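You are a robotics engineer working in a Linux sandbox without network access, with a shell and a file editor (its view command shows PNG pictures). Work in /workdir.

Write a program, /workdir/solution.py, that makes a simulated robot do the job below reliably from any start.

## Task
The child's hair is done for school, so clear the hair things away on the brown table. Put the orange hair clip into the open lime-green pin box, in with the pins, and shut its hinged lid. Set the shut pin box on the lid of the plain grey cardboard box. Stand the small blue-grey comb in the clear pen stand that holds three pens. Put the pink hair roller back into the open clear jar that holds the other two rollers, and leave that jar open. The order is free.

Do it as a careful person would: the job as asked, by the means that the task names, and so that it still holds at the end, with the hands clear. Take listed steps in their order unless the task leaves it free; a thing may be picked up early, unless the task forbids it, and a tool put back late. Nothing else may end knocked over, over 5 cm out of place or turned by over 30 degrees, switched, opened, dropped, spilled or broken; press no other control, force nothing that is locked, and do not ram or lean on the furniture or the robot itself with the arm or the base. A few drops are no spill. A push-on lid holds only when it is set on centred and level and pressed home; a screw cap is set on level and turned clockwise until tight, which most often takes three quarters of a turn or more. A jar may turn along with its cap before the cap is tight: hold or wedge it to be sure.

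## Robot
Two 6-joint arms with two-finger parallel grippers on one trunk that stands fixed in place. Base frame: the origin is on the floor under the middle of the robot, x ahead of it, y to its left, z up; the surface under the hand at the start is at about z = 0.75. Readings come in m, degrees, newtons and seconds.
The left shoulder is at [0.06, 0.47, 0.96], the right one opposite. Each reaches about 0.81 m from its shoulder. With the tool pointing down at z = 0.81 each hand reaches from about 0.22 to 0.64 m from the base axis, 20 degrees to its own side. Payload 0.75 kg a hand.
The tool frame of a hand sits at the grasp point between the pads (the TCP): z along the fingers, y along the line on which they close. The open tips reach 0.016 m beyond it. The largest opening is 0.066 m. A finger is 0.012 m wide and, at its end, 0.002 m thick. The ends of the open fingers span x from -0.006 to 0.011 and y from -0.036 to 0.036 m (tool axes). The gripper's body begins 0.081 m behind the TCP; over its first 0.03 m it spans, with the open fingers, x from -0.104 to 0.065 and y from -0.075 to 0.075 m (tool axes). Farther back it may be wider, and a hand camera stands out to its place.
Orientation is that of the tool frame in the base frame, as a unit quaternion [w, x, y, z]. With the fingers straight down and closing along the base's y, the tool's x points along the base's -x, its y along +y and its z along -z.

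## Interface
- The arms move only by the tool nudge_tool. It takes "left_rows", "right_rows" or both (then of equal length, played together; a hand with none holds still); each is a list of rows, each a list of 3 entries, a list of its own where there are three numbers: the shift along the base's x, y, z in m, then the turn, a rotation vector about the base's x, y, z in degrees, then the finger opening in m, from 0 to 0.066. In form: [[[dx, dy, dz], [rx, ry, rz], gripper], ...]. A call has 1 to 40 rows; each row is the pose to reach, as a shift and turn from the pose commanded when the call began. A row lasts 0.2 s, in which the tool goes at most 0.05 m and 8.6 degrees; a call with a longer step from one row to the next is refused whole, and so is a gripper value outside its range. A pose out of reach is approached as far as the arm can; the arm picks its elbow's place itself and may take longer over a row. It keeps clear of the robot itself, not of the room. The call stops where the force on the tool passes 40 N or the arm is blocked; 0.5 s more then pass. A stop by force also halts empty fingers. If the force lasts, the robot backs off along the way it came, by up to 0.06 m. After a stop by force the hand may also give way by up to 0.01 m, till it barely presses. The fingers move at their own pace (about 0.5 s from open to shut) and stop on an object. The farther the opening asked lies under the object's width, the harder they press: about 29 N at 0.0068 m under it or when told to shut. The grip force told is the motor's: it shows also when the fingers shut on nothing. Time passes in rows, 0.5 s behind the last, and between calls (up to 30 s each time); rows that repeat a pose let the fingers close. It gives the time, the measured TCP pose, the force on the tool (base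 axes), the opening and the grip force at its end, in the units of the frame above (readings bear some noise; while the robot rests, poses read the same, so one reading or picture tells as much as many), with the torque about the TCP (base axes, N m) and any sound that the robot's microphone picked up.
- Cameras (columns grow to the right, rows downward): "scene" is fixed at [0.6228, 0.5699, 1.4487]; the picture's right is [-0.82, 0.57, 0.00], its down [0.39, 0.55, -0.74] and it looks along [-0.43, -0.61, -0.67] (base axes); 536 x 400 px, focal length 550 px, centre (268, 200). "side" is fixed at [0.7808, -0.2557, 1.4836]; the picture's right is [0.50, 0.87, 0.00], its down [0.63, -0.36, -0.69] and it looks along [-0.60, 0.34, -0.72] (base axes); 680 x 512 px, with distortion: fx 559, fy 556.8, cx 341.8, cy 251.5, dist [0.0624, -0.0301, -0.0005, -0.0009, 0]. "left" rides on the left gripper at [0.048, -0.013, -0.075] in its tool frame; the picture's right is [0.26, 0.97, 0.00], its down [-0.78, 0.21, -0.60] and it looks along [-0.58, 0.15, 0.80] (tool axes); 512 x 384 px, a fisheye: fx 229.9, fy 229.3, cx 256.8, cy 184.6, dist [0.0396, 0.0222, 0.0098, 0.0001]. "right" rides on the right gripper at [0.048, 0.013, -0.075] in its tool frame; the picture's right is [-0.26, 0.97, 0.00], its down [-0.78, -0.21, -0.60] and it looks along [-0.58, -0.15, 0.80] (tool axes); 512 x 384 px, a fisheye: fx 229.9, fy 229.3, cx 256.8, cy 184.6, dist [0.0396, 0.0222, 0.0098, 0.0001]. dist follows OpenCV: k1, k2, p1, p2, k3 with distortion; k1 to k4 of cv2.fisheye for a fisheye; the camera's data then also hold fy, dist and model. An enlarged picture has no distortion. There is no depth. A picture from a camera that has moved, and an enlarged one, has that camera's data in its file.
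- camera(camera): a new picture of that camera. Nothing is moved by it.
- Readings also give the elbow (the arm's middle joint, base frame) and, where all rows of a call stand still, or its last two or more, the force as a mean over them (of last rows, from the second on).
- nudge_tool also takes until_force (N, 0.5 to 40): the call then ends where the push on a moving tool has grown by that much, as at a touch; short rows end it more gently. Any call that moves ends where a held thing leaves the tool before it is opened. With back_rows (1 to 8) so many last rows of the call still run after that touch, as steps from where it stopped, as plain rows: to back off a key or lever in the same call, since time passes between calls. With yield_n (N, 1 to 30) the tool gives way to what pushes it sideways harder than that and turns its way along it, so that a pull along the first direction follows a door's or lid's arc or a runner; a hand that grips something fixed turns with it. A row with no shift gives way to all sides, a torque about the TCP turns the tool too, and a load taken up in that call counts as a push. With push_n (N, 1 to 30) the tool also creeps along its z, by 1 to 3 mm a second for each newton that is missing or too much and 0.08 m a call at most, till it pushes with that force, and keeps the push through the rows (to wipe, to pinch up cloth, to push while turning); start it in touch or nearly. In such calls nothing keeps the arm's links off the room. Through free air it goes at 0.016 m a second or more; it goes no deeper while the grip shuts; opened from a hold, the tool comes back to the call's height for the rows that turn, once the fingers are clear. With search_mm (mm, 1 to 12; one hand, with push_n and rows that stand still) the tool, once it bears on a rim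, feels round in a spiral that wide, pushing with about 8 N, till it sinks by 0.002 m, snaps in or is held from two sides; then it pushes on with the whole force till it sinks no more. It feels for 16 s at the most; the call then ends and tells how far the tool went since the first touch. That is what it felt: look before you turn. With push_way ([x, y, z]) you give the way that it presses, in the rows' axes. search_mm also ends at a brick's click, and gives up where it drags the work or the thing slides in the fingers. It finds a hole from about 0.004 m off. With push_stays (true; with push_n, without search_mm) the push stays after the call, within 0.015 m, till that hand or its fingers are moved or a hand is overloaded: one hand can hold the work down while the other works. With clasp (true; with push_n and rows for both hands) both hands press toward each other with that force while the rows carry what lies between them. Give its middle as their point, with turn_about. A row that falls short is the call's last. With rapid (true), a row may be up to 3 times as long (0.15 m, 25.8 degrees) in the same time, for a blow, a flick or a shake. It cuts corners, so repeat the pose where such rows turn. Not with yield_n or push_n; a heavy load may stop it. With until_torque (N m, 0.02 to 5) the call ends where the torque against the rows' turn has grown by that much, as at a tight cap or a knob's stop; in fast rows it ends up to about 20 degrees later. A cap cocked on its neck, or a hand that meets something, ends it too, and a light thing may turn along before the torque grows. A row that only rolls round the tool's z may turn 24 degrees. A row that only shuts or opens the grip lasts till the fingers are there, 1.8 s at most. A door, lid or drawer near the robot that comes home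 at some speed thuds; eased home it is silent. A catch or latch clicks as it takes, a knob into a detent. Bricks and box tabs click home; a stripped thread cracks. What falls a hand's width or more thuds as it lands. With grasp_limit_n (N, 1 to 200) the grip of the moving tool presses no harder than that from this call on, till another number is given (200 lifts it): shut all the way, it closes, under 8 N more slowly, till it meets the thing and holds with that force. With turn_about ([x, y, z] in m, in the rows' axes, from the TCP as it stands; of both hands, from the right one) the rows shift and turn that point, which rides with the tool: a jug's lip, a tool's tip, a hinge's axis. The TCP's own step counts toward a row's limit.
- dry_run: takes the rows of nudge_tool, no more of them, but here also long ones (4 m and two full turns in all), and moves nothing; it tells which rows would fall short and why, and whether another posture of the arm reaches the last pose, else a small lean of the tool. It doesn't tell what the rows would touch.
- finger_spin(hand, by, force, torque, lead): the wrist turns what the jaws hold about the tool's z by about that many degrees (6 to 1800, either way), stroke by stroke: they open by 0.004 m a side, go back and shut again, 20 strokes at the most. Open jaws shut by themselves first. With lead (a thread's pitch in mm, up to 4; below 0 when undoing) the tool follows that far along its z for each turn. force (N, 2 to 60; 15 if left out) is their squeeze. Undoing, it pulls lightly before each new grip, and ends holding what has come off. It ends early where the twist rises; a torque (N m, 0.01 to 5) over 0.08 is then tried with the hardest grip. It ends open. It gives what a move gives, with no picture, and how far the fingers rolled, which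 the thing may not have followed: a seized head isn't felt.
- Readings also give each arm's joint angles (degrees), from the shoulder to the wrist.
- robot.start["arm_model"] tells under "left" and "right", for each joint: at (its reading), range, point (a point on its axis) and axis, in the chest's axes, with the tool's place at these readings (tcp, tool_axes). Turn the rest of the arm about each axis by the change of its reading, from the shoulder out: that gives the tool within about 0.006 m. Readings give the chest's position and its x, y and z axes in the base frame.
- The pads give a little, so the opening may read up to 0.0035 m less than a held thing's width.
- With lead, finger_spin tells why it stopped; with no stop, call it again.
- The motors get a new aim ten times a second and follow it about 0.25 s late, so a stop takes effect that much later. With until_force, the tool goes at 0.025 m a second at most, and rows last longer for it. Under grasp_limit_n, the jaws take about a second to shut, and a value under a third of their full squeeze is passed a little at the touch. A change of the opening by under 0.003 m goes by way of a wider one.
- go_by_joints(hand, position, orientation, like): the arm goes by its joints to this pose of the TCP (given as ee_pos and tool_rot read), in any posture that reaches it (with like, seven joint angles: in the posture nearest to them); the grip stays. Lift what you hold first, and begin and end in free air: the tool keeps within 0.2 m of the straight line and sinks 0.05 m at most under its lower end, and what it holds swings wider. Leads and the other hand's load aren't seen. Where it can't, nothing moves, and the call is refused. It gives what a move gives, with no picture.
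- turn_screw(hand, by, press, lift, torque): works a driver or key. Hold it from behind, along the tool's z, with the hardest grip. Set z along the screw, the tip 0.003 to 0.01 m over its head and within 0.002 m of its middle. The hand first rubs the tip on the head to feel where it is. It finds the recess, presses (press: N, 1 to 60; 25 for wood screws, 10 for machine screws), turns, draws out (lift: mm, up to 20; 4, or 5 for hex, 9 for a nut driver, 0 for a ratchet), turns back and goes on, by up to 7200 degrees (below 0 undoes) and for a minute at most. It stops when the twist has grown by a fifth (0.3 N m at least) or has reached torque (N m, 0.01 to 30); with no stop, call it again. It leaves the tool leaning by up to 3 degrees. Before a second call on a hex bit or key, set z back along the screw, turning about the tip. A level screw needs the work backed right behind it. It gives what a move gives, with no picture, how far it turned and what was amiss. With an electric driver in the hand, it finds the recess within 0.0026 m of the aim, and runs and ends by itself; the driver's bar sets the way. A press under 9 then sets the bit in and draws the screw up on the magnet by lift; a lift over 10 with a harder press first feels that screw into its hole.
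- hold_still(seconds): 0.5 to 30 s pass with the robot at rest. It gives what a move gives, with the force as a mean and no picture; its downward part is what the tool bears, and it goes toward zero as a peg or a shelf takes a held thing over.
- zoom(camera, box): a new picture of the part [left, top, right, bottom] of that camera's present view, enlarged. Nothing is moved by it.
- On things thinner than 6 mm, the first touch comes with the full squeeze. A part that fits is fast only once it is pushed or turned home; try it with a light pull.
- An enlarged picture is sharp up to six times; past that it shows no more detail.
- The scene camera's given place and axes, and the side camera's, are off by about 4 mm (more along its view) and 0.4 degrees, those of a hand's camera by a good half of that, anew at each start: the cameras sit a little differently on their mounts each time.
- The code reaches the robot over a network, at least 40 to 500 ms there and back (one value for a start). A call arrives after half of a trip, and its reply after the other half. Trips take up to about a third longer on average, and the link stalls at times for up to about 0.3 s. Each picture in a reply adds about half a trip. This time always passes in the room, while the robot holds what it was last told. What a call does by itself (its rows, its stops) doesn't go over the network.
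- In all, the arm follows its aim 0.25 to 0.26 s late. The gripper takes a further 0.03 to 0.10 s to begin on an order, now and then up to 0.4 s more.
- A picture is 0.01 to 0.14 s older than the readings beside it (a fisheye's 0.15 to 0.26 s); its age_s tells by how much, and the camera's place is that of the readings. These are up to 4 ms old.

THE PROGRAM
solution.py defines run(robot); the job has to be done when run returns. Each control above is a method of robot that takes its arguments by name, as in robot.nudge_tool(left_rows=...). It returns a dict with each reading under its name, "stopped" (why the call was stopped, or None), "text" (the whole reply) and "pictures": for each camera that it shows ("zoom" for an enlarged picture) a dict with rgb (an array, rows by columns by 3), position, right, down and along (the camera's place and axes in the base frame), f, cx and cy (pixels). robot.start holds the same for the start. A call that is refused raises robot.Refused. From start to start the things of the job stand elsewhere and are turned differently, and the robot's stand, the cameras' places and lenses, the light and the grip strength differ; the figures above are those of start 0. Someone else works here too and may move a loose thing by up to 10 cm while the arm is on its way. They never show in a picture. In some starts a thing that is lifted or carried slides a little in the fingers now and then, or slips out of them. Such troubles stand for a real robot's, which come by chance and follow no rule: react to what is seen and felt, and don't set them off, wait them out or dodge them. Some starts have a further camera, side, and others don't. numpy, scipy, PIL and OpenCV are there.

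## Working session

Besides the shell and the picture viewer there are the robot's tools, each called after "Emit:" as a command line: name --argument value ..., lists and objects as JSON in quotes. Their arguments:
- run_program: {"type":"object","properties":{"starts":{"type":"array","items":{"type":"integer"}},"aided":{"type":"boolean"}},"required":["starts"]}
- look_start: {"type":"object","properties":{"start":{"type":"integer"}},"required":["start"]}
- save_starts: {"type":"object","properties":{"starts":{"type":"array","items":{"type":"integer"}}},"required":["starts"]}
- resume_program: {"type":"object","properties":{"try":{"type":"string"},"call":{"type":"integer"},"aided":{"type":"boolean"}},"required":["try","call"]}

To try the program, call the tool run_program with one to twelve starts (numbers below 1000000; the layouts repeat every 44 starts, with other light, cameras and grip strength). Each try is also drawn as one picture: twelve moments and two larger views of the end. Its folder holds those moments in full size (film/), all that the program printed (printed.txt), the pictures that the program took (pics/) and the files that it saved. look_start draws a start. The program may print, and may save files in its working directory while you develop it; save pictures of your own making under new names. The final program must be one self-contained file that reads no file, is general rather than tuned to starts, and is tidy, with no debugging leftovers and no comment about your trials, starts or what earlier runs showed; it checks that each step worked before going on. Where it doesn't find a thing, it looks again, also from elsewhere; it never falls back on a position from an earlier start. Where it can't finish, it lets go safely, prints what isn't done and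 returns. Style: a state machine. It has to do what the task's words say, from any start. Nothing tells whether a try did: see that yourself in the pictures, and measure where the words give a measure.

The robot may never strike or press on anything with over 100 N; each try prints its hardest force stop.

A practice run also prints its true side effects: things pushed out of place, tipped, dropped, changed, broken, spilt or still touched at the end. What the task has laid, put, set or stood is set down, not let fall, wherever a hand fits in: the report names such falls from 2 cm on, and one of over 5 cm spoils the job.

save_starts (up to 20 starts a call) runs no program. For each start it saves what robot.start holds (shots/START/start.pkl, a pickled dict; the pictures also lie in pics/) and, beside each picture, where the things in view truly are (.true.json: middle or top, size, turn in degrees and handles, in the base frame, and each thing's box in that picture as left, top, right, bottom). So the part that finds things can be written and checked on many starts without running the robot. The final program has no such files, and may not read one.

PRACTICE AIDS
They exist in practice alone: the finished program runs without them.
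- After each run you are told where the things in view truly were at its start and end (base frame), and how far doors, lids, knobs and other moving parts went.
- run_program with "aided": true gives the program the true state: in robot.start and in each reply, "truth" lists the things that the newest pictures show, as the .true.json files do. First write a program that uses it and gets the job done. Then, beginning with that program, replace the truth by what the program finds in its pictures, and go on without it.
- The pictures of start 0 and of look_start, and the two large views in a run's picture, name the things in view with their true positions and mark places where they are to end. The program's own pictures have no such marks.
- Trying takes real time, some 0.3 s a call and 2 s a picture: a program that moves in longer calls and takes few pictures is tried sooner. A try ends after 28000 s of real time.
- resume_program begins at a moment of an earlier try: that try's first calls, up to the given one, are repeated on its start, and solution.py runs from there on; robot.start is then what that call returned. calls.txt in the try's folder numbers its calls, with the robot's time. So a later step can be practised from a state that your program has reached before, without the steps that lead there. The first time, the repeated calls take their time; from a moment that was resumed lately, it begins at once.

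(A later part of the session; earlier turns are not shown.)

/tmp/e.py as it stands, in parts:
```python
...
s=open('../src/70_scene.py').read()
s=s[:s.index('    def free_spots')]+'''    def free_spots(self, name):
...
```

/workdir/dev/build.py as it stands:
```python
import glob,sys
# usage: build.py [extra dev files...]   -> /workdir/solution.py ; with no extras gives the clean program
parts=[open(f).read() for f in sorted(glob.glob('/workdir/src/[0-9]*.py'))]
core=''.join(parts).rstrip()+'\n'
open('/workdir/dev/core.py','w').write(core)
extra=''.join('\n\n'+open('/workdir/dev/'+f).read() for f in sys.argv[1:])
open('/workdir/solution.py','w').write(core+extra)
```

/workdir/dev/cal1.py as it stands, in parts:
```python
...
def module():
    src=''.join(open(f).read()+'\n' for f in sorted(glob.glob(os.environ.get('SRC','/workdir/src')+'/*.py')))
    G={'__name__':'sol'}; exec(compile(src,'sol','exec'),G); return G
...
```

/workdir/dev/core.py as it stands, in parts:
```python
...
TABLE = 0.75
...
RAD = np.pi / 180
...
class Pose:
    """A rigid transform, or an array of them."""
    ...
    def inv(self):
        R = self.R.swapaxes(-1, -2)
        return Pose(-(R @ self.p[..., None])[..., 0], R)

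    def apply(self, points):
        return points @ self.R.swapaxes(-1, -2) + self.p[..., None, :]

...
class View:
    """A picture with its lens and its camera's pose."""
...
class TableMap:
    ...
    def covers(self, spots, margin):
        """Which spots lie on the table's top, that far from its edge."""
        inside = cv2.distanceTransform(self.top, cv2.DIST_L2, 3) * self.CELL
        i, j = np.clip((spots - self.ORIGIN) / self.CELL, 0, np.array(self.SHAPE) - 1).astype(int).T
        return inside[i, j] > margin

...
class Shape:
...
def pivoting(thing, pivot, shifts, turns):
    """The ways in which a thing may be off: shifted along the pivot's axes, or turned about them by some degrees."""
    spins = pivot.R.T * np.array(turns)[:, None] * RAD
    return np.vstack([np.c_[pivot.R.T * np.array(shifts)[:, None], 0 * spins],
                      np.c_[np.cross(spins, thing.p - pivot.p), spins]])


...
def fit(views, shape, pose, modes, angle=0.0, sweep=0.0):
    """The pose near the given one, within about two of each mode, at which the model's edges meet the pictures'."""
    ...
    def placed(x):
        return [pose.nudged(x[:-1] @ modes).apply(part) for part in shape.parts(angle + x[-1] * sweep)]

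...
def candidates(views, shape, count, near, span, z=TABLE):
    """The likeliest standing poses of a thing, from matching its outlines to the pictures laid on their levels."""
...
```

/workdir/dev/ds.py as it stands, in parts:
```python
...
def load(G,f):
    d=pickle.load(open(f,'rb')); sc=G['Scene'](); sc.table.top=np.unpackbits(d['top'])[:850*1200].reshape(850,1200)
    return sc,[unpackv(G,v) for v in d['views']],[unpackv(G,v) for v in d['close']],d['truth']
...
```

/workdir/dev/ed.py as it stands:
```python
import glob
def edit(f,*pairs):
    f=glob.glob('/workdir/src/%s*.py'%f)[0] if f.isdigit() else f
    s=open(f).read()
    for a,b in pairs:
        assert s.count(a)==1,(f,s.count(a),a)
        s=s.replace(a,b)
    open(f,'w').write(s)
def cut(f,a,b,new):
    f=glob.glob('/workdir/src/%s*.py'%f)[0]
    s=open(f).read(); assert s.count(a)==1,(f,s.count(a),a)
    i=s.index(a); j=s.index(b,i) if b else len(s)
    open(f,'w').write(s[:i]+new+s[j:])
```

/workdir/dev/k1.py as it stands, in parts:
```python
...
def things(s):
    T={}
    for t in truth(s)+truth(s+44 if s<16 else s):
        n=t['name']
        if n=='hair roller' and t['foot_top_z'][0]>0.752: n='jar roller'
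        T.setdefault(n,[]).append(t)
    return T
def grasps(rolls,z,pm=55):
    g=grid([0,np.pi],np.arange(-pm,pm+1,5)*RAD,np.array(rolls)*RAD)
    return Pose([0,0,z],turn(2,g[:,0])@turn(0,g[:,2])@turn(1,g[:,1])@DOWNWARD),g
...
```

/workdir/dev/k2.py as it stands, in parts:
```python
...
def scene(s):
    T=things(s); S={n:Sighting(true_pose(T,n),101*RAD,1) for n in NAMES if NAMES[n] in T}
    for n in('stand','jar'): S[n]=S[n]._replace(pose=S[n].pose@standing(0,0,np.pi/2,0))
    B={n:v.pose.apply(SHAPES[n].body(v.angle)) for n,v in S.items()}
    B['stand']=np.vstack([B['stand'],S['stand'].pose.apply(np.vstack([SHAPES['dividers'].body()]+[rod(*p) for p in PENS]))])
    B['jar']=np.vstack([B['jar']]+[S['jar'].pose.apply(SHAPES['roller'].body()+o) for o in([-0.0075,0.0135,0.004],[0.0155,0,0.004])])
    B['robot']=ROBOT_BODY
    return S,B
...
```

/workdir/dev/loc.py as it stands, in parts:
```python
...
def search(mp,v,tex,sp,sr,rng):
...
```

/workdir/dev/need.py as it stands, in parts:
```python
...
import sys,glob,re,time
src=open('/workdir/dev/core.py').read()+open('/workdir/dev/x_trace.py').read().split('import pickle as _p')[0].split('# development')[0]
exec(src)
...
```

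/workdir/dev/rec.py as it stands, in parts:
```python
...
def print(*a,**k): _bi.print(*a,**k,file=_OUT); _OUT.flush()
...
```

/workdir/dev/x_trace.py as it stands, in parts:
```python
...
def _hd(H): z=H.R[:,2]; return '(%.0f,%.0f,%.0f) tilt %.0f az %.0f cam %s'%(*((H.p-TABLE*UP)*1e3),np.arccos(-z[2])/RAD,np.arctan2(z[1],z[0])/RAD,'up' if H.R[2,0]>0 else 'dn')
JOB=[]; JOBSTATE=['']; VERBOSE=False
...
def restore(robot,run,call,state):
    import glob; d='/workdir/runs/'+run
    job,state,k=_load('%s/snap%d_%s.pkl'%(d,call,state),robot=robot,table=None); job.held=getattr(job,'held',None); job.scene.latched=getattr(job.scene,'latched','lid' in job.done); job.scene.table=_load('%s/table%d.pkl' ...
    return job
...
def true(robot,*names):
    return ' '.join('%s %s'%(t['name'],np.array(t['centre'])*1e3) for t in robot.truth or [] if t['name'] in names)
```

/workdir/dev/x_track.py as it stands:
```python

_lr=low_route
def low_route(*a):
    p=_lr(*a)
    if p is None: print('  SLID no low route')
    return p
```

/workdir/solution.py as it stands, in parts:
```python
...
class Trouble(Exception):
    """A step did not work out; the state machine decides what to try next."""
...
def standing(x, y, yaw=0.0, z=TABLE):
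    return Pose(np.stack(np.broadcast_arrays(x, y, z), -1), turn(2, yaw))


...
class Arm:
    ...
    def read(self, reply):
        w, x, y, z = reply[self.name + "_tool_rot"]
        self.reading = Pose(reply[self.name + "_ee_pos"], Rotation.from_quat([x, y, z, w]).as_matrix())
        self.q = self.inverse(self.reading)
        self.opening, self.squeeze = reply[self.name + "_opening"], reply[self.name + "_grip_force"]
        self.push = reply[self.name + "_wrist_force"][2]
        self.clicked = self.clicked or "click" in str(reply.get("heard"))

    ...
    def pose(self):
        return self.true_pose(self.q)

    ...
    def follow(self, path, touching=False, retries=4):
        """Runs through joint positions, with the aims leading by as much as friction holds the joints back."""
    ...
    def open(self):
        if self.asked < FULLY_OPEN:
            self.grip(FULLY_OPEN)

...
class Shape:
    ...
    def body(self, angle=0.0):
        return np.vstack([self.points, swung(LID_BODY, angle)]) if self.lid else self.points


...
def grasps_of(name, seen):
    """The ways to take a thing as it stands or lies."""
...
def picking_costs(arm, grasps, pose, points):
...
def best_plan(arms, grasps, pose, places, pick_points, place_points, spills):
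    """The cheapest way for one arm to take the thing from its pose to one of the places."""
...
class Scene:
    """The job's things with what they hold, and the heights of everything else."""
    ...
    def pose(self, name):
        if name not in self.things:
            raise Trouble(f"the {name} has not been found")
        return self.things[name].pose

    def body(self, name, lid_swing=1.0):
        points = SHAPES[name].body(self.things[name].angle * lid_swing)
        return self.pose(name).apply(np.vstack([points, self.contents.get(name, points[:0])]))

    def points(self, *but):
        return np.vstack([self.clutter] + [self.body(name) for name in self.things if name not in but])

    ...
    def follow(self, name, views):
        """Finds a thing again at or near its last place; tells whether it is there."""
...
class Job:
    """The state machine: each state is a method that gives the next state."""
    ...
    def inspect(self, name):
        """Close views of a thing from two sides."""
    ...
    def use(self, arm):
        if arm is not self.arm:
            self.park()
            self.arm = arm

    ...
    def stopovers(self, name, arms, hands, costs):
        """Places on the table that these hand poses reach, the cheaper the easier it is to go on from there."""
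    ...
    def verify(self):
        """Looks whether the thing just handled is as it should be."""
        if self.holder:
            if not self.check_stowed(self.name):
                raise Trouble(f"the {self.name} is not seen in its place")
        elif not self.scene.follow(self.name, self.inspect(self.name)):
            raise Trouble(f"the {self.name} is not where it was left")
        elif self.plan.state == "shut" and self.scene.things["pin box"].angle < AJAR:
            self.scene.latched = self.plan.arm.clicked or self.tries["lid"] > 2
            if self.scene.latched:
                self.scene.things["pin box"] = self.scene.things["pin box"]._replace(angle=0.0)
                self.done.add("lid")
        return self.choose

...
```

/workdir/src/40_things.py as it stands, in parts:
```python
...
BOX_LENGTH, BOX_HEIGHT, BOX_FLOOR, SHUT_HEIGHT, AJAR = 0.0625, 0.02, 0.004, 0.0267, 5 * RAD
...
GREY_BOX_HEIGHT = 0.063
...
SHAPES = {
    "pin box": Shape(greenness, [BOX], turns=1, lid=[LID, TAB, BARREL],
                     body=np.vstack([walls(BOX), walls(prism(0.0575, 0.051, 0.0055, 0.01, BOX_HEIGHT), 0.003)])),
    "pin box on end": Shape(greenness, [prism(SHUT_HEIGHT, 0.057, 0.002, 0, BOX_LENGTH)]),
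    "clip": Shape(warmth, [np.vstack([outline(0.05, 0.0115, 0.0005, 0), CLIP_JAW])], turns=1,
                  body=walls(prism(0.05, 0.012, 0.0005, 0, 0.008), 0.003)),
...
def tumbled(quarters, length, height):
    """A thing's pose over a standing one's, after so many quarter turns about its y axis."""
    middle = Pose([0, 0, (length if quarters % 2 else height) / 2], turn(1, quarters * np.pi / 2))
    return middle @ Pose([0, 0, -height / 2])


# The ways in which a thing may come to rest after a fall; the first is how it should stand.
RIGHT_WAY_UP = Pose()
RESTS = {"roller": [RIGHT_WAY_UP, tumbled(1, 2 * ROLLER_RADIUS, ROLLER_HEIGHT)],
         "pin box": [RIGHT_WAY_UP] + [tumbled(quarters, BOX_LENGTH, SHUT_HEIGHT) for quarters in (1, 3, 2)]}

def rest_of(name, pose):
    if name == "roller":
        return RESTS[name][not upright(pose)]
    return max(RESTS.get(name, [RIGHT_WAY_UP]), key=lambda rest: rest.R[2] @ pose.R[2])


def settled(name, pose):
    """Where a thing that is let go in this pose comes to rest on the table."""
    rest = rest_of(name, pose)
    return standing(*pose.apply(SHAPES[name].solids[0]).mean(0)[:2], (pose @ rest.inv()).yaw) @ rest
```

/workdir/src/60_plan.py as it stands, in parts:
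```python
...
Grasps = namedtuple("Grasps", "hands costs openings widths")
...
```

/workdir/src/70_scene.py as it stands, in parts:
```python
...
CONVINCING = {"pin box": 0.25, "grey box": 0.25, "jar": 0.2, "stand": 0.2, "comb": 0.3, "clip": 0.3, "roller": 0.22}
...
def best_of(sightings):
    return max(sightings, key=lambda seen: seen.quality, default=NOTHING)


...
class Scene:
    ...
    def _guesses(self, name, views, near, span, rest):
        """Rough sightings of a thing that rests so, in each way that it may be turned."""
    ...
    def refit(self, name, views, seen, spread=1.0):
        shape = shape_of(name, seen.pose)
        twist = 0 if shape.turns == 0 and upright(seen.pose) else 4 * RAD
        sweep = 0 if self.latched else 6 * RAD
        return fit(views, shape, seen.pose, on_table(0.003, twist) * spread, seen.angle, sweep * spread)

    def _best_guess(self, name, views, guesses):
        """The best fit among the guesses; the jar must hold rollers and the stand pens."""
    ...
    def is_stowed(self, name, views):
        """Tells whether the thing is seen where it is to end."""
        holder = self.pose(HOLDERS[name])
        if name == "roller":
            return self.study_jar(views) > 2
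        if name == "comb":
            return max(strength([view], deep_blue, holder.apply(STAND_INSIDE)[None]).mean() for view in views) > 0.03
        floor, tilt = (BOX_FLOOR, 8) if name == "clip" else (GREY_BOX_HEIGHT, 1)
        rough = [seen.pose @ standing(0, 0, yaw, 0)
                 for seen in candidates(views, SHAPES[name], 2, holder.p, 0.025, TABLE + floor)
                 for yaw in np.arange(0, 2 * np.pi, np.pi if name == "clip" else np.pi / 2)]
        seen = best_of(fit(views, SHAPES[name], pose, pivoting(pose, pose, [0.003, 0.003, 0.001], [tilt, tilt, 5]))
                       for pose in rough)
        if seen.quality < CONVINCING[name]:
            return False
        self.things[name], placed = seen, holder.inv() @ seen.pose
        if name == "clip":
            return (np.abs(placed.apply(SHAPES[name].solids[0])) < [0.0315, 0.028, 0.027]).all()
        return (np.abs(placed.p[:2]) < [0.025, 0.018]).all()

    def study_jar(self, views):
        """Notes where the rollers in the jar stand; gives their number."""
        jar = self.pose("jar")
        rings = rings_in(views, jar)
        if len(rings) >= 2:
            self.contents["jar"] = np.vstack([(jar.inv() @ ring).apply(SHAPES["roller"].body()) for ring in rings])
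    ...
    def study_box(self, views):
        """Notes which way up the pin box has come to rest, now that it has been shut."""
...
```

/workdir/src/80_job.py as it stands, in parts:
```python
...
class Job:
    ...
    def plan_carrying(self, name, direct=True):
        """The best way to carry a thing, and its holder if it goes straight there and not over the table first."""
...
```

```bash
cd /workdir/dev; cat > e2.py <<'E'
from ed import *
edit('80',('''                raise Trouble(f"the {self.name} is not seen in its place")
        elif not self.scene.follow(self.name, self.inspect(self.name)):
            raise Trouble(f"the {self.name} is not where it was left")
        elif self.plan.state == "shut"''','''                raise Trouble(f"the {self.name} is not seen in its place")
            return self.choose
        views = self.inspect(self.name)
        if self.name == "pin box" and "lid" in self.done:
            self.scene.study_box(views)
        if not self.scene.follow(self.name, views):
            raise Trouble(f"the {self.name} is not where it was left")
        if self.plan.state == "shut"'''))
E
PYTHONPATH=. python3 e2.py
cat > x_flip.py <<'E'
# development only: shuts the box, turns it over on purpose, forgets that, and lets the job go on
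_choose0=Job.choose
def _fchoose(self):
    self.done|={'roller','comb','clip'}
    want=1+(int(abs(self.robot.start['left_ee_pos'][0])*1e4)%3>0)
    if 'lid' in self.done and not self.tries['flipped']:
        sc=self.scene; name='pin box'; pose=sc.pose(name); at=[r is rest_of(name,pose) for r in RESTS[name]].index(True); level=[0,1,1,2][at]
        if level>=want or self.tries['flips']>4:
            self.tries['flipped']=1; self.tries['pin box']=1; print('   !! FLIPPED to',at,true(self.robot,'pin box','pin box lid'))
            sc.things[name]=sc.things[name]._replace(pose=standing(*(pose.p[:2]+[0.02,-0.02]),0.3))
            return self.survey
        self.tries['flips']+=1
        others=sc.points(name); grasps=grasps_of(name,sc.things[name]); around=np.vstack([others,sc.body(name)])
        picking=[picking_costs(arm,grasps,pose,around) for arm in self.arms]
        rests=RESTS[name][1:3] if level==0 else RESTS[name][3:]
        plan=min((best_plan(self.arms,grasps,pose,self.stopovers(name,r,self.arms,grasps.hands,picking),around,others,False) for r in rests),key=cost_of)
        print('  flip plan',level,'%.1f'%plan.cost,*([plan.arm.name,_hd(pose@plan.grasp),'=>',_hd(plan.place@plan.grasp)] if plan.arm else []))
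        if not plan.arm: self.tries['flips']=9; return self.choose
        self.step,self.name,self.plan,self.holder='pin box',name,plan,None; self.use(plan.arm)
        return self.pick
    return _choose0(self)
_fchoose.__name__='choose'; Job.choose=_fchoose
E
cat >> x_trace.py <<'E'
_sb=Scene.study_box
def _study_box(self,views):
    got=[]; bg=self._best_guess; t0=_t.process_time()
    self._best_guess=lambda *a:(got.append(bg(*a)),got[-1])[1]
    try: _sb(self,views)
    finally: del self._best_guess
    tr=[t for t in JOB[0].robot.truth or [] if t['name']=='pin box']
    print('  study box #%d'%JOB[0].robot.n,*['%.3f'%s.quality for s in got],'->',[r is rest_of('pin box',self.pose('pin box')) for r in RESTS['pin box']].index(True),'true tilt',tr and tr[0].get('tilt'),'%.1fs'%(_t.process_time()-t0))
Scene.study_box=_study_box
E
python3 build.py x_trace.py x_track.py x_flip.py rec.py; python3 -c "import ast;ast.parse(open('/workdir/solution.py').read())"; cat x_track.py | head -5; cat rep.py
```

```text
_lr=low_route
def low_route(*a):
    p=_lr(*a)
    if p is None: print('  SLID no low route')
import sys,glob,re,numpy as np
def nums(s): return np.array([float(x) for x in re.findall(r'-?\d+\.?\d*',s)])
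for a in sys.argv[1:]:
  for d in sorted(glob.glob('/workdir/runs/%s*'%(a if '_' in a else '%03d_'%int(a)))):
    print('#####',d.split('/')[-1]); looks=[]; pend=[]; tb=False
    for l in open(d+'/out.txt'):
        l=l.rstrip(); s=l.strip(); show=False
        if s.startswith('plan '):
            m=re.match(r'plan (.*?) (roller|comb|clip|pin box) -> (.*?) (left|right) (\S+) (.*)',s); t=re.findall(r'tilt (\d+)',m[6])
            pend.append('%s>%s %s%s'%(m[2],m[3].split()[0].replace('None','' if len(t)>1 else 'lid'),m[4][0],m[5])); continue
        if s.startswith('Traceback'): tb=True
        if s.startswith('real'): tb=False
        if tb or s.startswith(('Trouble','>>','!!','Not done','real')) or 'LOST' in s or 'SLID' in s or 'False' in s or 'thud' in s: show=True
        if s.startswith('lowered'): e=nums(s.split('err')[1]); show=np.abs(e[:2]).max()>2.6 or abs(e[2])>3.5
        if s.startswith('follow') and 'LOST' not in s: e=nums(s.split('[')[1]); show=np.hypot(*e[:2])>4 or e[3]<0.26
        if s.startswith('look'): looks.append(s.split()[1]+('F' if 'False' in s else '')); show=False
        if s.startswith('confirm grey'): show=False
        if s.startswith('>>'):
            e=nums(s[s.index('['):]); show=np.linalg.norm(e[:3])>5.5 or (e[-1]>4 and 'comb' not in s and 'clip' not in s)
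        if s.startswith('real'): s+=' looks '+' '.join(looks)
        if s.startswith('track'): continue
        if s.startswith('pin box (') or (s.count('|')>2): show=s.count('|')<6 or min(nums(' '.join(re.findall(r'q(\S+)',s))))<0.2
        if s.startswith('rings'): show=not s.startswith(('rings 2','rings 3'))
        if show and pend: print(' ',' | '.join(pend)); pend=[]
        if show: print('     ',re.sub(r'\s+',' ',s)[:150])
```

Emit:
run_program --starts '[242,243,244,245]' --aided true

```text
start 242: the program ran to its end; ended at 455 s after 218 calls; force stops 0; side effects: hair pin tipped; hair pin tipped; picture: runs/075_start242/film.png
truly, at the start (base frame, m): orange hair clip middle [0.233, -0.108, 0.751], turned 90.0 degrees; pin box middle [0.375, -0.13, 0.76], turned -155.0 degrees; pin box lid middle [0.392, -0.165, 0.799], turned to 101.1 degrees (shut 0.0, open 115.0); gift box lid middle [0.54, 0.04, 0.811], turned -90.0 degrees; fine comb middle [0.251, 0.2, 0.751], turned -90.0 degrees; pen stand middle [0.42, 0.23, 0.788], turned -90.0 degrees; hair roller middle [0.257, -0.018, 0.78], turned 84.0 degrees; roller jar middle [0.4, 0.1, 0.794], turned -90.0 degrees; pen middle [0.413, 0.203, 0.811], turned -91.0 degrees; hair roller middle [0.392, 0.113, 0.784], turned -145.0 degrees; pen middle [0.413, 0.236, 0.812], turned -87.0 degrees; hair roller middle [0.416, 0.1, 0.784], turned -145.0 degrees; pen middle [0.43, 0.242, 0.808], turned -89.0 degrees; hair pin middle [0.381, -0.142, 0.755], turned -150.0 degrees; hair pin middle [0.375, -0.129, 0.755], turned -155.0 degrees; orange hair clip jaw middle [0.233, -0.105, 0.758], turned to -0.0 degrees (shut 0.0, open 26.0)
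truly, at the end (base frame, m): orange hair clip middle [0.233, -0.108, 0.751], turned 90.0 degrees; pin box middle [0.543, 0.039, 0.823], turned 91.0 degrees; pin box lid middle [0.544, 0.039, 0.837], turned to -0.0 degrees (shut 0.0, open 115.0); gift box lid middle [0.54, 0.04, 0.811], turned -90.0 degrees; fine comb middle [0.251, 0.2, 0.751], turned -90.0 degrees; pen stand middle [0.42, 0.23, 0.788], turned -90.0 degrees; hair roller middle [0.257, -0.018, 0.78], turned 84.0 degrees; roller jar middle [0.4, 0.1, 0.794], turned -90.0 degrees; pen middle [0.413, 0.236, 0.812], turned -87.0 degrees; pen middle [0.43, 0.242, 0.808], turned -89.0 degrees; folded notice middle [0.524, 0.443, 0.765], its own corners [[0.44, 0.408, 0.75], [0.46, 0.392, 0.807], [0.561, 0.516, 0.807], [0.541, 0.533, 0.75]], 53% lying open; pen middle [0.413, 0.203, 0.811], turned -91.0 degrees; hair piece middle [0.51, -0.325, 0.753], its own corners [[0.491, -0.185, 0.753], [0.471, -0.425, 0.753], [0.543, -0.465, 0.753], [0.529, -0.185, 0.753]], 100% lying open; hairbrush middle [0.598, -0.358, 0.77], turned -90.0 degrees; charging plug middle [0.524, 0.245, 0.753], turned 141.0 degrees; phone middle [0.596, 0.352, 0.754], turned 141.0 degrees
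truly, parts that move: pin box lid turns from 0 (shut) to 115 (open) degrees: 101.1 at the start, -0 to 101.1 on the way, -0 at the end; orange hair clip jaw turns from 0 (shut) to 26 (open) degrees: -0 at the start, -0 to -0 on the way, -0 at the end; section clip jaw turns from 0 (shut) to 26 (open) degrees: -0 at the start, -0 to -0 on the way, -0 at the end

start 243: the program ran to its end; ended at 452 s after 191 calls; force stops 0; side effects: none; picture: runs/075_start243/film.png
truly, at the start (base frame, m): orange hair clip middle [0.3, -0.037, 0.751], turned 48.0 degrees; pin box middle [0.465, -0.047, 0.76], turned -115.0 degrees; pin box lid middle [0.5, -0.064, 0.799], turned to 101.1 degrees (shut 0.0, open 115.0); gift box lid middle [0.59, 0.19, 0.811], turned -90.0 degrees; fine comb middle [0.301, 0.35, 0.751], turned -90.0 degrees; pen stand middle [0.47, 0.38, 0.788], turned -90.0 degrees; hair roller middle [0.329, 0.125, 0.78], turned 103.0 degrees; roller jar middle [0.45, 0.25, 0.794], turned -90.0 degrees; hair roller middle [0.443, 0.263, 0.784], turned -145.0 degrees; hair roller middle [0.466, 0.25, 0.784], turned -145.0 degrees; pen middle [0.463, 0.353, 0.811], turned -91.0 degrees; pen middle [0.463, 0.386, 0.812], turned -87.0 degrees; pen middle [0.48, 0.392, 0.808], turned -89.0 degrees; orange hair clip jaw middle [0.302, -0.035, 0.758], turned to -0.0 degrees (shut 0.0, open 26.0); gift box middle [0.59, 0.19, 0.779], turned -90.0 degrees; hair pin middle [0.451, -0.041, 0.755], turned -120.0 degrees
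truly, at the end (base frame, m): orange hair clip middle [0.3, -0.037, 0.751], turned 48.0 degrees; pin box middle [0.59, 0.187, 0.823], turned 180.0 degrees; pin box lid middle [0.59, 0.188, 0.837], turned to -0.0 degrees (shut 0.0, open 115.0); gift box lid middle [0.59, 0.19, 0.811], turned -90.0 degrees; fine comb middle [0.301, 0.35, 0.751], turned -90.0 degrees; pen stand middle [0.47, 0.38, 0.788], turned -90.0 degrees; hair roller middle [0.329, 0.125, 0.78], turned 103.0 degrees; roller jar middle [0.45, 0.25, 0.794], turned -90.0 degrees; pen middle [0.463, 0.386, 0.812], turned -87.0 degrees; pen middle [0.463, 0.353, 0.811], turned -91.0 degrees; pen middle [0.48, 0.392, 0.808], turned -89.0 degrees; hair roller middle [0.443, 0.263, 0.784], turned -145.0 degrees; hair roller middle [0.466, 0.25, 0.784], turned -145.0 degrees; charging plug middle [0.574, 0.395, 0.753], turned 141.0 degrees; folded notice middle [0.574, 0.593, 0.765], its own corners [[0.49, 0.558, 0.75], [0.51, 0.542, 0.807], [0.611, 0.666, 0.807], [0.591, 0.683, 0.75]], 53% lying open
truly, parts that move: pin box lid turns from 0 (shut) to 115 (open) degrees: 101.1 at the start, 0 to 101.1 on the way, -0 at the end; orange hair clip jaw turns from 0 (shut) to 26 (open) degrees: -0 at the start, -0 to -0 on the way, -0 at the end; section clip jaw turns from 0 (shut) to 26 (open) degrees: -0 at the start, -0 to -0 on the way, -0 at the end

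start 244: the program ran to its end; ended at 384 s after 183 calls; force stops 0; side effects: none; picture: runs/075_start244/film.png
truly, at the start (base frame, m): orange hair clip middle [0.656, -0.175, 0.751], turned -142.0 degrees; pin box middle [0.606, -0.109, 0.76], turned 168.0 degrees; pin box lid middle [0.597, -0.148, 0.799], turned to 101.1 degrees (shut 0.0, open 115.0); gift box lid middle [0.636, 0.127, 0.811], turned -45.0 degrees; fine comb middle [0.319, 0.036, 0.751], turned -45.0 degrees; pen stand middle [0.417, 0.177, 0.788], turned -45.0 degrees; hair roller middle [0.449, -0.148, 0.78], turned 110.0 degrees; roller jar middle [0.495, 0.071, 0.794], turned -45.0 degrees; pen middle [0.408, 0.176, 0.812], turned -42.0 degrees; pen middle [0.431, 0.153, 0.811], turned -46.0 degrees; pen middle [0.416, 0.192, 0.808], turned -44.0 degrees; hair roller middle [0.48, 0.075, 0.784], turned -100.0 degrees; hair roller middle [0.506, 0.081, 0.784], turned -100.0 degrees; charging plug middle [0.48, 0.261, 0.753], turned -174.0 degrees; folded notice middle [0.339, 0.401, 0.765], its own corners [[0.305, 0.317, 0.75], [0.331, 0.32, 0.807], [0.314, 0.479, 0.807], [0.288, 0.476, 0.75]], 53% lying open; gift box middle [0.636, 0.127, 0.779], turned -45.0 degrees
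truly, at the end (base frame, m): orange hair clip middle [0.656, -0.175, 0.751], turned -142.0 degrees; pin box middle [0.643, 0.124, 0.823], turned 165.0 degrees; pin box lid middle [0.643, 0.124, 0.837], turned to -0.0 degrees (shut 0.0, open 115.0); gift box lid middle [0.637, 0.127, 0.811], turned -45.0 degrees; fine comb middle [0.319, 0.036, 0.751], turned -45.0 degrees; pen stand middle [0.417, 0.177, 0.788], turned -45.0 degrees; hair roller middle [0.449, -0.148, 0.78], turned 110.0 degrees; roller jar middle [0.495, 0.071, 0.794], turned -45.0 degrees; folded notice middle [0.339, 0.401, 0.765], its own corners [[0.305, 0.317, 0.75], [0.331, 0.32, 0.807], [0.314, 0.479, 0.807], [0.288, 0.476, 0.75]], 53% lying open; phone middle [0.455, 0.388, 0.754], turned -174.0 degrees; pen middle [0.416, 0.192, 0.808], turned -44.0 degrees; pen middle [0.408, 0.176, 0.812], turned -42.0 degrees; charging plug middle [0.48, 0.261, 0.753], turned -174.0 degrees; pen middle [0.431, 0.153, 0.811], turned -46.0 degrees
truly, parts that move: pin box lid turns from 0 (shut) to 115 (open) degrees: 101.1 at the start, -0 to 101.1 on the way, -0 at the end; orange hair clip jaw turns from 0 (shut) to 26 (open) degrees: -0 at the start, -0 to -0 on the way, -0 at the end; right wardrobe door turns from 0 (shut) to 88 (open) degrees: 0 at the start, 0 to 0 on the way, 0 at the end

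start 245: the program ran to its end; ended at 426 s after 185 calls; force stops 0; side effects: none; picture: runs/075_start245/film.png
truly, at the start (base frame, m): orange hair clip middle [0.617, -0.232, 0.751], turned 83.0 degrees; pin box middle [0.552, -0.139, 0.76], turned 26.0 degrees; pin box lid middle [0.534, -0.103, 0.799], turned to 101.1 degrees (shut 0.0, open 115.0); gift box lid middle [0.636, 0.127, 0.811], turned -45.0 degrees; fine comb middle [0.319, 0.036, 0.751], turned -45.0 degrees; pen stand middle [0.417, 0.177, 0.788], turned -45.0 degrees; hair roller middle [0.45, -0.018, 0.78], turned 105.0 degrees; roller jar middle [0.495, 0.071, 0.794], turned -45.0 degrees; pen middle [0.408, 0.176, 0.812], turned -42.0 degrees; pen middle [0.431, 0.153, 0.811], turned -46.0 degrees; pen middle [0.416, 0.192, 0.808], turned -44.0 degrees; hair roller middle [0.48, 0.075, 0.784], turned -100.0 degrees; hair roller middle [0.506, 0.081, 0.784], turned -100.0 degrees; charging plug middle [0.48, 0.261, 0.753], turned -174.0 degrees; folded notice middle [0.339, 0.401, 0.765], its own corners [[0.305, 0.317, 0.75], [0.331, 0.32, 0.807], [0.314, 0.479, 0.807], [0.288, 0.476, 0.75]], 53% lying open; phone middle [0.455, 0.388, 0.754], turned -174.0 degrees
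truly, at the end (base frame, m): orange hair clip middle [0.617, -0.232, 0.751], turned 83.0 degrees; pin box middle [0.641, 0.124, 0.823], turned -59.0 degrees; pin box lid middle [0.64, 0.124, 0.837], turned to 0.0 degrees (shut 0.0, open 115.0); gift box lid middle [0.637, 0.127, 0.811], turned -45.0 degrees; fine comb middle [0.319, 0.036, 0.751], turned -45.0 degrees; pen stand middle [0.417, 0.177, 0.788], turned -45.0 degrees; hair roller middle [0.45, -0.018, 0.78], turned 105.0 degrees; roller jar middle [0.495, 0.071, 0.794], turned -45.0 degrees; folded notice middle [0.339, 0.401, 0.765], its own corners [[0.305, 0.317, 0.75], [0.331, 0.32, 0.807], [0.314, 0.479, 0.807], [0.288, 0.476, 0.75]], 53% lying open; phone middle [0.455, 0.388, 0.754], turned -174.0 degrees; pen middle [0.416, 0.192, 0.808], turned -44.0 degrees; pen middle [0.408, 0.176, 0.812], turned -42.0 degrees; charging plug middle [0.48, 0.261, 0.753], turned -174.0 degrees; pen middle [0.431, 0.153, 0.811], turned -46.0 degrees
truly, parts that move: pin box lid turns from 0 (shut) to 115 (open) degrees: 101.1 at the start, 0 to 101.1 on the way, 0 at the end; orange hair clip jaw turns from 0 (shut) to 26 (open) degrees: -0 at the start, -0 to -0 on the way, -0 at the end; right wardrobe door turns from 0 (shut) to 88 (open) degrees: 0 at the start, 0 to 0 on the way, 0 at the end
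```

```bash
cd /workdir/runs; for d in 075_*; do echo "### $d"; grep -E "flip plan|FLIPPED|study box|Trouble|  plan|stowed|grip #|Traceback|SLID|!!" $d/out.txt | cut -c1-170; done
```

```text
### 075_start242
  plan lid pin box -> None right 0.4 (399,-185,55) tilt 15 az 116 cam up
  flip plan 0 14.3 right (353,-121,12) tilt 45 az 26 cam dn => (379,-119,47) tilt 45 az 120 cam up
  grip #57 57.6 z 9.6 17.8 
  study box #78 0.214 0.346 0.418 0.248 -> 2 true tilt 86 0.8s
  flip plan 1 21.2 right (380,-118,46) tilt 50 az -62 cam up => (379,-115,14) tilt 40 az 90 cam dn
  grip #93 56.2 z 45.7 14.6 
  study box #114 0.321 0.152 0.157 0.463 -> 3 true tilt 180 1.0s
   !! FLIPPED to 3 pin box [384. -98. 767.] pin box lid [385. -98. 753.]
  study box #138 0.341 0.217 0.215 0.434 -> 3 true tilt 180 0.8s
  plan pin box pin box -> None right 15.5 (381,-113,16) tilt 35 az 90 cam dn => (341,-143,48) tilt 55 az 90 cam up
  grip #152 56.3 z 17.3 15.1 
  study box #173 0.217 0.406 0.439 0.235 -> 2 true tilt 86 1.0s
  plan pin box pin box -> grey box left 4.4 (381,-123,45) tilt 35 az -59 cam dn => (537,56,76) tilt 55 az -90 cam up
  grip #189 58.9 z 46.0 17.0 
  hold #196 SLID 58.9 q 0.31 0.42 0.43 [-0.8  0.3 -0.6] -4.4°
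  stowed pin box True [ 3.3 -2.6 62.8] q0.47
### 075_start243
  plan lid pin box -> None right 0.9 (521,-73,55) tilt 45 az 95 cam up
  flip plan 0 14.6 right (450,-62,14) tilt 35 az 65 cam dn => (399,-101,52) tilt 55 az 90 cam up
  grip #56 59.0 z 16.1 17.9 
  study box #78 0.167 0.370 0.411 0.151 -> 2 true tilt 86 0.8s
  flip plan 1 inf
   !! FLIPPED to 2 pin box [421. -72. 782.] pin box lid [422. -85. 783.]
  study box #102 0.276 0.361 0.385 0.237 -> 2 true tilt 86 1.0s
  plan pin box pin box -> None right 9.3 (421,-78,51) tilt 50 az 85 cam up => (423,49,14) tilt 40 az 30 cam dn
  plan pin box pin box -> grey box left 4.8 (422,-77,50) tilt 35 az -89 cam dn => (572,184,76) tilt 55 az 15 cam up
  plan pin box pin box -> None right 8.8 (421,-76,51) tilt 50 az 92 cam up => (423,49,14) tilt 40 az 30 cam dn
  grip #127 59.3 z 50.9 17.6 
  study box #148 0.511 0.209 0.233 0.390 -> 0 true tilt 0 0.9s
  plan pin box pin box -> grey box left 4.5 (424,50,12) tilt 10 az 29 cam up => (571,189,75) tilt 10 az -0 cam up
  grip #167 58.2 z 9.9 19.3 
  stowed pin box True [ 0.3 -2.5 63.2] q0.52
### 075_start244
  plan lid pin box -> None right 0.5 (594,-171,55) tilt 30 az 47 cam up
  flip plan 0 14.6 right (599,-87,12) tilt 45 az -11 cam dn => (580,-58,47) tilt 45 az 60 cam up
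  grip #61 57.3 z 5.9 18.3 
  study box #84 0.291 0.455 0.487 0.261 -> 2 true tilt 86 1.0s
  flip plan 1 inf
   !! FLIPPED to 2 pin box [584. -51. 782.] pin box lid [578. -63. 783.]
  study box #107 0.237 0.406 0.442 0.194 -> 2 true tilt 86 1.0s
  plan pin box pin box -> None right 10.7 (584,-56,51) tilt 50 az 62 cam up => (442,-51,14) tilt 40 az -30 cam dn
  grip #119 59.1 z 51.9 17.8 
  study box #141 0.478 0.173 0.192 0.392 -> 0 true tilt 0 1.0s
  plan pin box pin box -> grey box left 4.8 (423,-47,13) tilt 25 az -30 cam up => (618,130,76) tilt 25 az -15 cam up
  grip #155 58.9 z 12.5 17.5 
  stowed pin box True [ 2.7 -7.8 63.5] q0.42
### 075_start245
  plan lid pin box -> None right 0.9 (522,-86,55) tilt 45 az -3 cam up
  flip plan 0 15.6 right (537,-156,14) tilt 30 az 25 cam up => (541,-140,52) tilt 60 az 90 cam dn
  grip #59 59.2 z 13.1 14.4 
  study box #81 0.169 0.430 0.388 0.165 -> 1 true tilt 86 1.0s
  flip plan 1 inf
   !! FLIPPED to 1 pin box [ 547. -131.  782.] pin box lid [ 547. -144.  783.]
  study box #104 0.222 0.441 0.396 0.200 -> 1 true tilt 86 1.5s
  plan pin box pin box -> None right 11.9 (546,-136,51) tilt 50 az 91 cam up => (279,140,14) tilt 40 az 90 cam dn
  grip #116 59.6 z 51.1 14.6 
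  hold #123 SLID 59.6 q 0.30 0.41 0.38 [ 0.7 -0.  -0.4] 3.7°
  study box #140 0.455 0.215 0.205 0.378 -> 0 true tilt 0 0.9s
  plan pin box pin box -> grey box left 4.9 (272,110,11) tilt 35 az 119 cam up => (625,139,74) tilt 35 az -59 cam up
  grip #153 57.3 z 8.5 16.0 
  stowed pin box True [ 0.9 -6.1 64. ] q0.41
```

```bash
cd /workdir/dev; ls ../runs/069_start230 | head -50 | tr '\n' ' '; cat > fl.py <<'E'
# feasibility of righting an overturned box anywhere near its way
import sys,glob,os,re,time,numpy as np
src=''.join(open(f).read()+'\n' for f in sorted(glob.glob(os.environ.get('SRC','/workdir/src')+'/*.py')))
exec(compile(src,'sol','exec'))
def note(*a,**k): pass
_P0=print
exec(open('/workdir/dev/x_trace.py').read())
class R: n=0; truth=None
rng=np.random.default_rng(int(sys.argv[1]))
for run in sys.argv[2:]:
    d='/workdir/runs/'+run
    snaps=sorted(int(re.search(r'snap(\d+)_',f)[1]) for f in glob.glob(d+'/snap*_pick.pkl'))
    if not snaps: continue
    job=restore(R(),run,snaps[-1],'pick'); sc=job.scene
    if job.name!='pin box' or not sc.latched: continue
    a,b=sc.pose('pin box').p[:2],sc.pose('grey box').p[:2]; pts=sc.points('pin box')
    for k in range(200):
        xy=a+rng.uniform(0,0.9)*(b-a)+rng.normal(0,0.02,2)
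        if cKDTree(pts[:,:2]).query(xy)[0]>0.048 and sc.table.covers(xy[None],0.03)[0]: break
    else: continue
    sc.things['pin box']=sc.things['pin box']._replace(pose=standing(*xy,rng.uniform(0,6.28))@RESTS['pin box'][3])
    chain=[]; t0=time.time()
    for k in range(5):
        plan,holder=job.plan_carrying('pin box')
        if not np.isfinite(plan.cost): chain.append('INF'); break
        at=[r is rest_of('pin box',plan.place) for r in RESTS['pin box']].index(True)
        tl=lambda H:np.arccos(-H.R[2,2])/RAD
        chain.append('%s%s(%.0f %.0f>%.0f)'%(holder and 'G' or 'UEED'[at],plan.state=='drag' and 'drag' or '',plan.cost,tl(sc.pose('pin box')@plan.grasp),tl(plan.place@plan.grasp)))
        if holder: break
        sc.things['pin box']=sc.things['pin box']._replace(pose=settled('pin box',plan.place))
    print(run,(xy*1e3).round(),*chain,'%.0fs'%(time.time()-t0),flush=True)
E
export OMP_NUM_THREADS=1 OPENBLAS_NUM_THREADS=1; A=$(ls ../runs | grep -E "^(069|063|062)_"); (python3 fl.py 0 $(echo "$A" | awk 'NR%2') > fl0.log 2>&1 & python3 fl.py 1 $(echo "$A" | awk 'NR%2==0') > fl1.log 2>&1; wait); cat fl0.log fl1.log
```

```text
calls.txt film film.png log.pkl out.txt pics printed.txt snap0_survey.pkl snap115_deliver.pkl snap128_verify.pkl snap134_choose.pkl snap136_shut.pkl snap149_verify.pkl snap155_choose.pkl snap156_pick.pkl snap173_deliver.pkl snap186_verify.pkl snap191_choose.pkl snap193_pick.pkl snap212_deliver.pkl snap232_verify.pkl snap237_choose.pkl snap237_finish.pkl snap24_choose.pkl snap24_pick.pkl snap39_deliver.pkl snap55_verify.pkl snap61_choose.pkl snap61_pick.pkl snap77_deliver.pkl snap91_verify.pkl snap98_choose.pkl snap99_pick.pkl solution.py table0.pkl table1.pkl 062_start176 [392. -98.] E(17 20>70) G(4 30>60) 4s
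062_start178 [428. -55.] E(16 35>55) G(5 35>55) 4s
062_start180 [ 453. -107.] E(18 50>40) G(7 50>40) 4s
062_start182 [549.  71.] E(23 15>75) G(5 30>60) 3s
063_start184 [ 416. -122.] E(15 35>55) G(5 50>40) 4s
063_start186 [428.  20.] E(15 35>55) G(6 25>65) 3s
063_start188 [440.  27.] D(22 10>10) E(15 40>50) G(4 25>65) 9s
063_start190 [390. -95.] E(16 35>55) G(4 30>60) 4s
069_start230 [481.  27.] D(23 20>20) E(15 35>55) G(5 25>65) 7s
069_start232 [445.   1.] E(15 35>55) G(4 35>55) 4s
069_start234 [380. -69.] E(15 35>55) G(4 30>60) 5s
069_start236 [399. -89.] E(15 35>55) G(4 30>60) 4s
069_start238 [451. -49.] E(17 35>55) G(7 50>40) 4s
069_start240 [453. -58.] E(17 35>55) G(9 35>55) 7s
062_start177 [531.  -2.] Ddrag(17 30>30) E(21 30>60) G(6 50>40) 10s
062_start179 [493.  25.] D(26 15>15) E(17 35>55) G(5 25>65) 7s
062_start181 [501. -61.] E(15 35>55) G(5 30>60) 3s
062_start183 [474. -27.] D(25 15>15) E(18 35>55) G(8 50>40) 7s
063_start185 [435.  -3.] E(15 35>55) G(5 35>55) 4s
063_start187 [547.   2.] Ddrag(17 30>30) E(16 35>55) G(7 50>40) 8s
063_start189 [587. -29.] E(18 45>45) U(9 50>40) G(5 30>30) 5s
063_start191 [ 418. -107.] E(15 35>55) G(4 30>60) 4s
069_start231 [489. -44.] E(18 35>55) G(6 50>40) 4s
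069_start233 [584. -45.] E(18 50>40) G(5 30>60) 3s
069_start235 [434. -95.] E(16 35>55) G(5 30>60) 5s
069_start237 [517.  89.] D(23 5>5) E(16 35>55) G(5 50>40) 6s
069_start239 [469. -61.] E(16 35>55) G(6 45>45) 3s
069_start241 [ 389. -154.] E(15 35>55) G(5 50>40) 4s
```

```bash
cd /workdir/dev; cat > ud.py <<'E'
# upright against upside down on the old logs' close views of the shut box
from ds import *
G=module(); globals().update({k:v for k,v in G.items() if not k.startswith('__')})
for d in sys.argv[1:]:
    L=pickle.load(open(d+'/log.pkl','rb')); state=None; groups=[]; pic=None
    for name,k,r in L:
        if name=='camera': pic=list(r['pictures'].values())[0]; tr=r.get('truth')
        if name=='note' and k=='state':
            state=r; groups.append((r,[]))
        if name=='note' and k=='view' and state['name']=='verify' and state['thing']=='pin box':
            v=View({**pic,'rgb':cv2.imdecode(pic['rgb'],1)}); v.pose=Pose(*r['pose']); v.hidden=np.unpackbits(r['hidden'])[:384*512].reshape(384,512); groups[-1][1].append((v,r['things'],tr))
    for st,g in groups:
        if not g: continue
        views=[x[0] for x in g]; th=g[-1][1]; tr={t['name']:t for t in g[-1][2] or []}
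        if 'pin box' not in tr or 'pin box lid' not in tr or abs(tr['pin box lid']['centre'][2]-tr['pin box']['centre'][2])>0.016: continue
        P=Pose(*th['pin box'][0]); out=[]
        for rest in (RESTS['pin box'][0],RESTS['pin box'][3]):
            if st['holder']:
                rough=[s.pose@standing(0,0,y,0)@rest for s in candidates(views,SHAPES['pin box'],2,Pose(*th['grey box'][0]).p,0.025,TABLE+GREY_BOX_HEIGHT) for y in np.arange(4)*np.pi/2]
                out.append(best_of(fit(views,SHAPES['pin box'],p,pivoting(p,p,[0.003,0.003,0.001],[1,1,5])) for p in rough).quality)
            else:
                sc=Scene(); sc.latched=True; sc._vacant=lambda *a:True
                out.append(sc._best_guess('pin box',views,sc._guesses('pin box',views,P.p,0.04,rest)).quality)
        print(os.path.basename(d),st['holder'] and 'G' or 'T',len(views),tr['pin box'].get('tilt'),'%.3f %.3f %.3f'%(*out,out[1]/out[0]),flush=True)
E
export OMP_NUM_THREADS=1 OPENBLAS_NUM_THREADS=1; A=$(ls -d ../runs/* | grep -E "/(069|063|062|061|060|058|054|053|052)_"); time (python3 ud.py $(echo "$A" | awk 'NR%2') > ud0.log 2>&1 & python3 ud.py $(echo "$A" | awk 'NR%2==0') > ud1.log 2>&1; wait); cat ud0.log ud1.log | wc -l; cat ud0.log ud1.log | sort -k7 -n -r | head -14;  cat ud0.log ud1.log | awk '$2=="G"' | sort -k5 -n | head -5
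```

```text
161
052_start146 G 2 0 0.453 0.447 0.987
061_start174 G 2 0 0.432 0.418 0.968
052_start147 G 2 0 0.444 0.428 0.964
062_start180 G 2 0 0.386 0.372 0.963
060_start170 G 2 0 0.422 0.405 0.958
060_start169 G 2 0 0.405 0.384 0.948
069_start238 G 2 0 0.422 0.397 0.941
063_start191 G 2 0 0.445 0.418 0.939
062_start176 G 2 0 0.445 0.414 0.929
062_start179 G 2 0 0.396 0.367 0.926
062_start176 T 2 0 0.506 0.467 0.923
069_start241 T 2 0 0.549 0.506 0.922
058_start211 T 2 0 0.411 0.378 0.918
063_start186 G 2 0 0.453 0.415 0.917
060_start164 G 2 0 0.380 0.338 0.890
062_start180 G 2 0 0.386 0.372 0.963
053_start150 G 2 0 0.388 0.341 0.877
062_start179 G 2 0 0.396 0.367 0.926
069_start234 G 2 0 0.400 0.329 0.823
real	0m30.464s
user	0m57.794s
sys	0m0.944s
```

```bash
cd /workdir/dev; cat > e3.py <<'E'
from ed import *
edit('70',('''        if seen.quality < CONVINCING[name]:
            return False
        self.things[name], placed = seen, holder.inv() @ seen.pose
        if name == "clip":
            return (np.abs(placed.apply(SHAPES[name].solids[0])) < [0.0315, 0.028, 0.027]).all()
        return (np.abs(placed.p[:2]) < [0.025, 0.018]).all()
''','''        if seen.quality < CONVINCING[name]:
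            return False
        self.things[name], placed = seen, holder.inv() @ seen.pose
        if name == "clip":
            return (np.abs(placed.apply(SHAPES[name].solids[0])) < [0.0315, 0.028, 0.027]).all()
        flipped = best_of(self.refit(name, views, seen._replace(pose=seen.pose @ standing(0, 0, yaw, 0) @ UPSIDE_DOWN))
                          for yaw in np.arange(4) * np.pi / 2)
        if flipped.quality > 1.1 * seen.quality:
            self.things[name] = flipped
            return False
        return (np.abs(placed.p[:2]) < [0.025, 0.018]).all()
'''))
edit('40',('''RIGHT_WAY_UP = Pose()
''','''RIGHT_WAY_UP, UPSIDE_DOWN = Pose(), tumbled(2, BOX_LENGTH, SHUT_HEIGHT)
'''),
('''[RIGHT_WAY_UP] + [tumbled(quarters, BOX_LENGTH, SHUT_HEIGHT) for quarters in (1, 3, 2)]}''','''[RIGHT_WAY_UP, *(tumbled(quarters, BOX_LENGTH, SHUT_HEIGHT) for quarters in (1, 3)), UPSIDE_DOWN]}'''))
edit('x_flip.py',("{'roller','comb','clip'}","{'roller','comb'}"),
("want=1+(int(abs(self.robot.start['left_ee_pos'][0])*1e4)%3>0)","want=2"),
("around=np.vstack([others,sc.body(name)])\n","around=np.vstack([others,sc.body(name)])\n        if level: grasps=Grasps(*(g[grasps.hands.R[:,2,2]>0.45] for g in grasps))\n"))
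E
PYTHONPATH=. python3 e3.py; python3 build.py x_trace.py x_track.py x_flip.py rec.py
```

```text
(no output)
```

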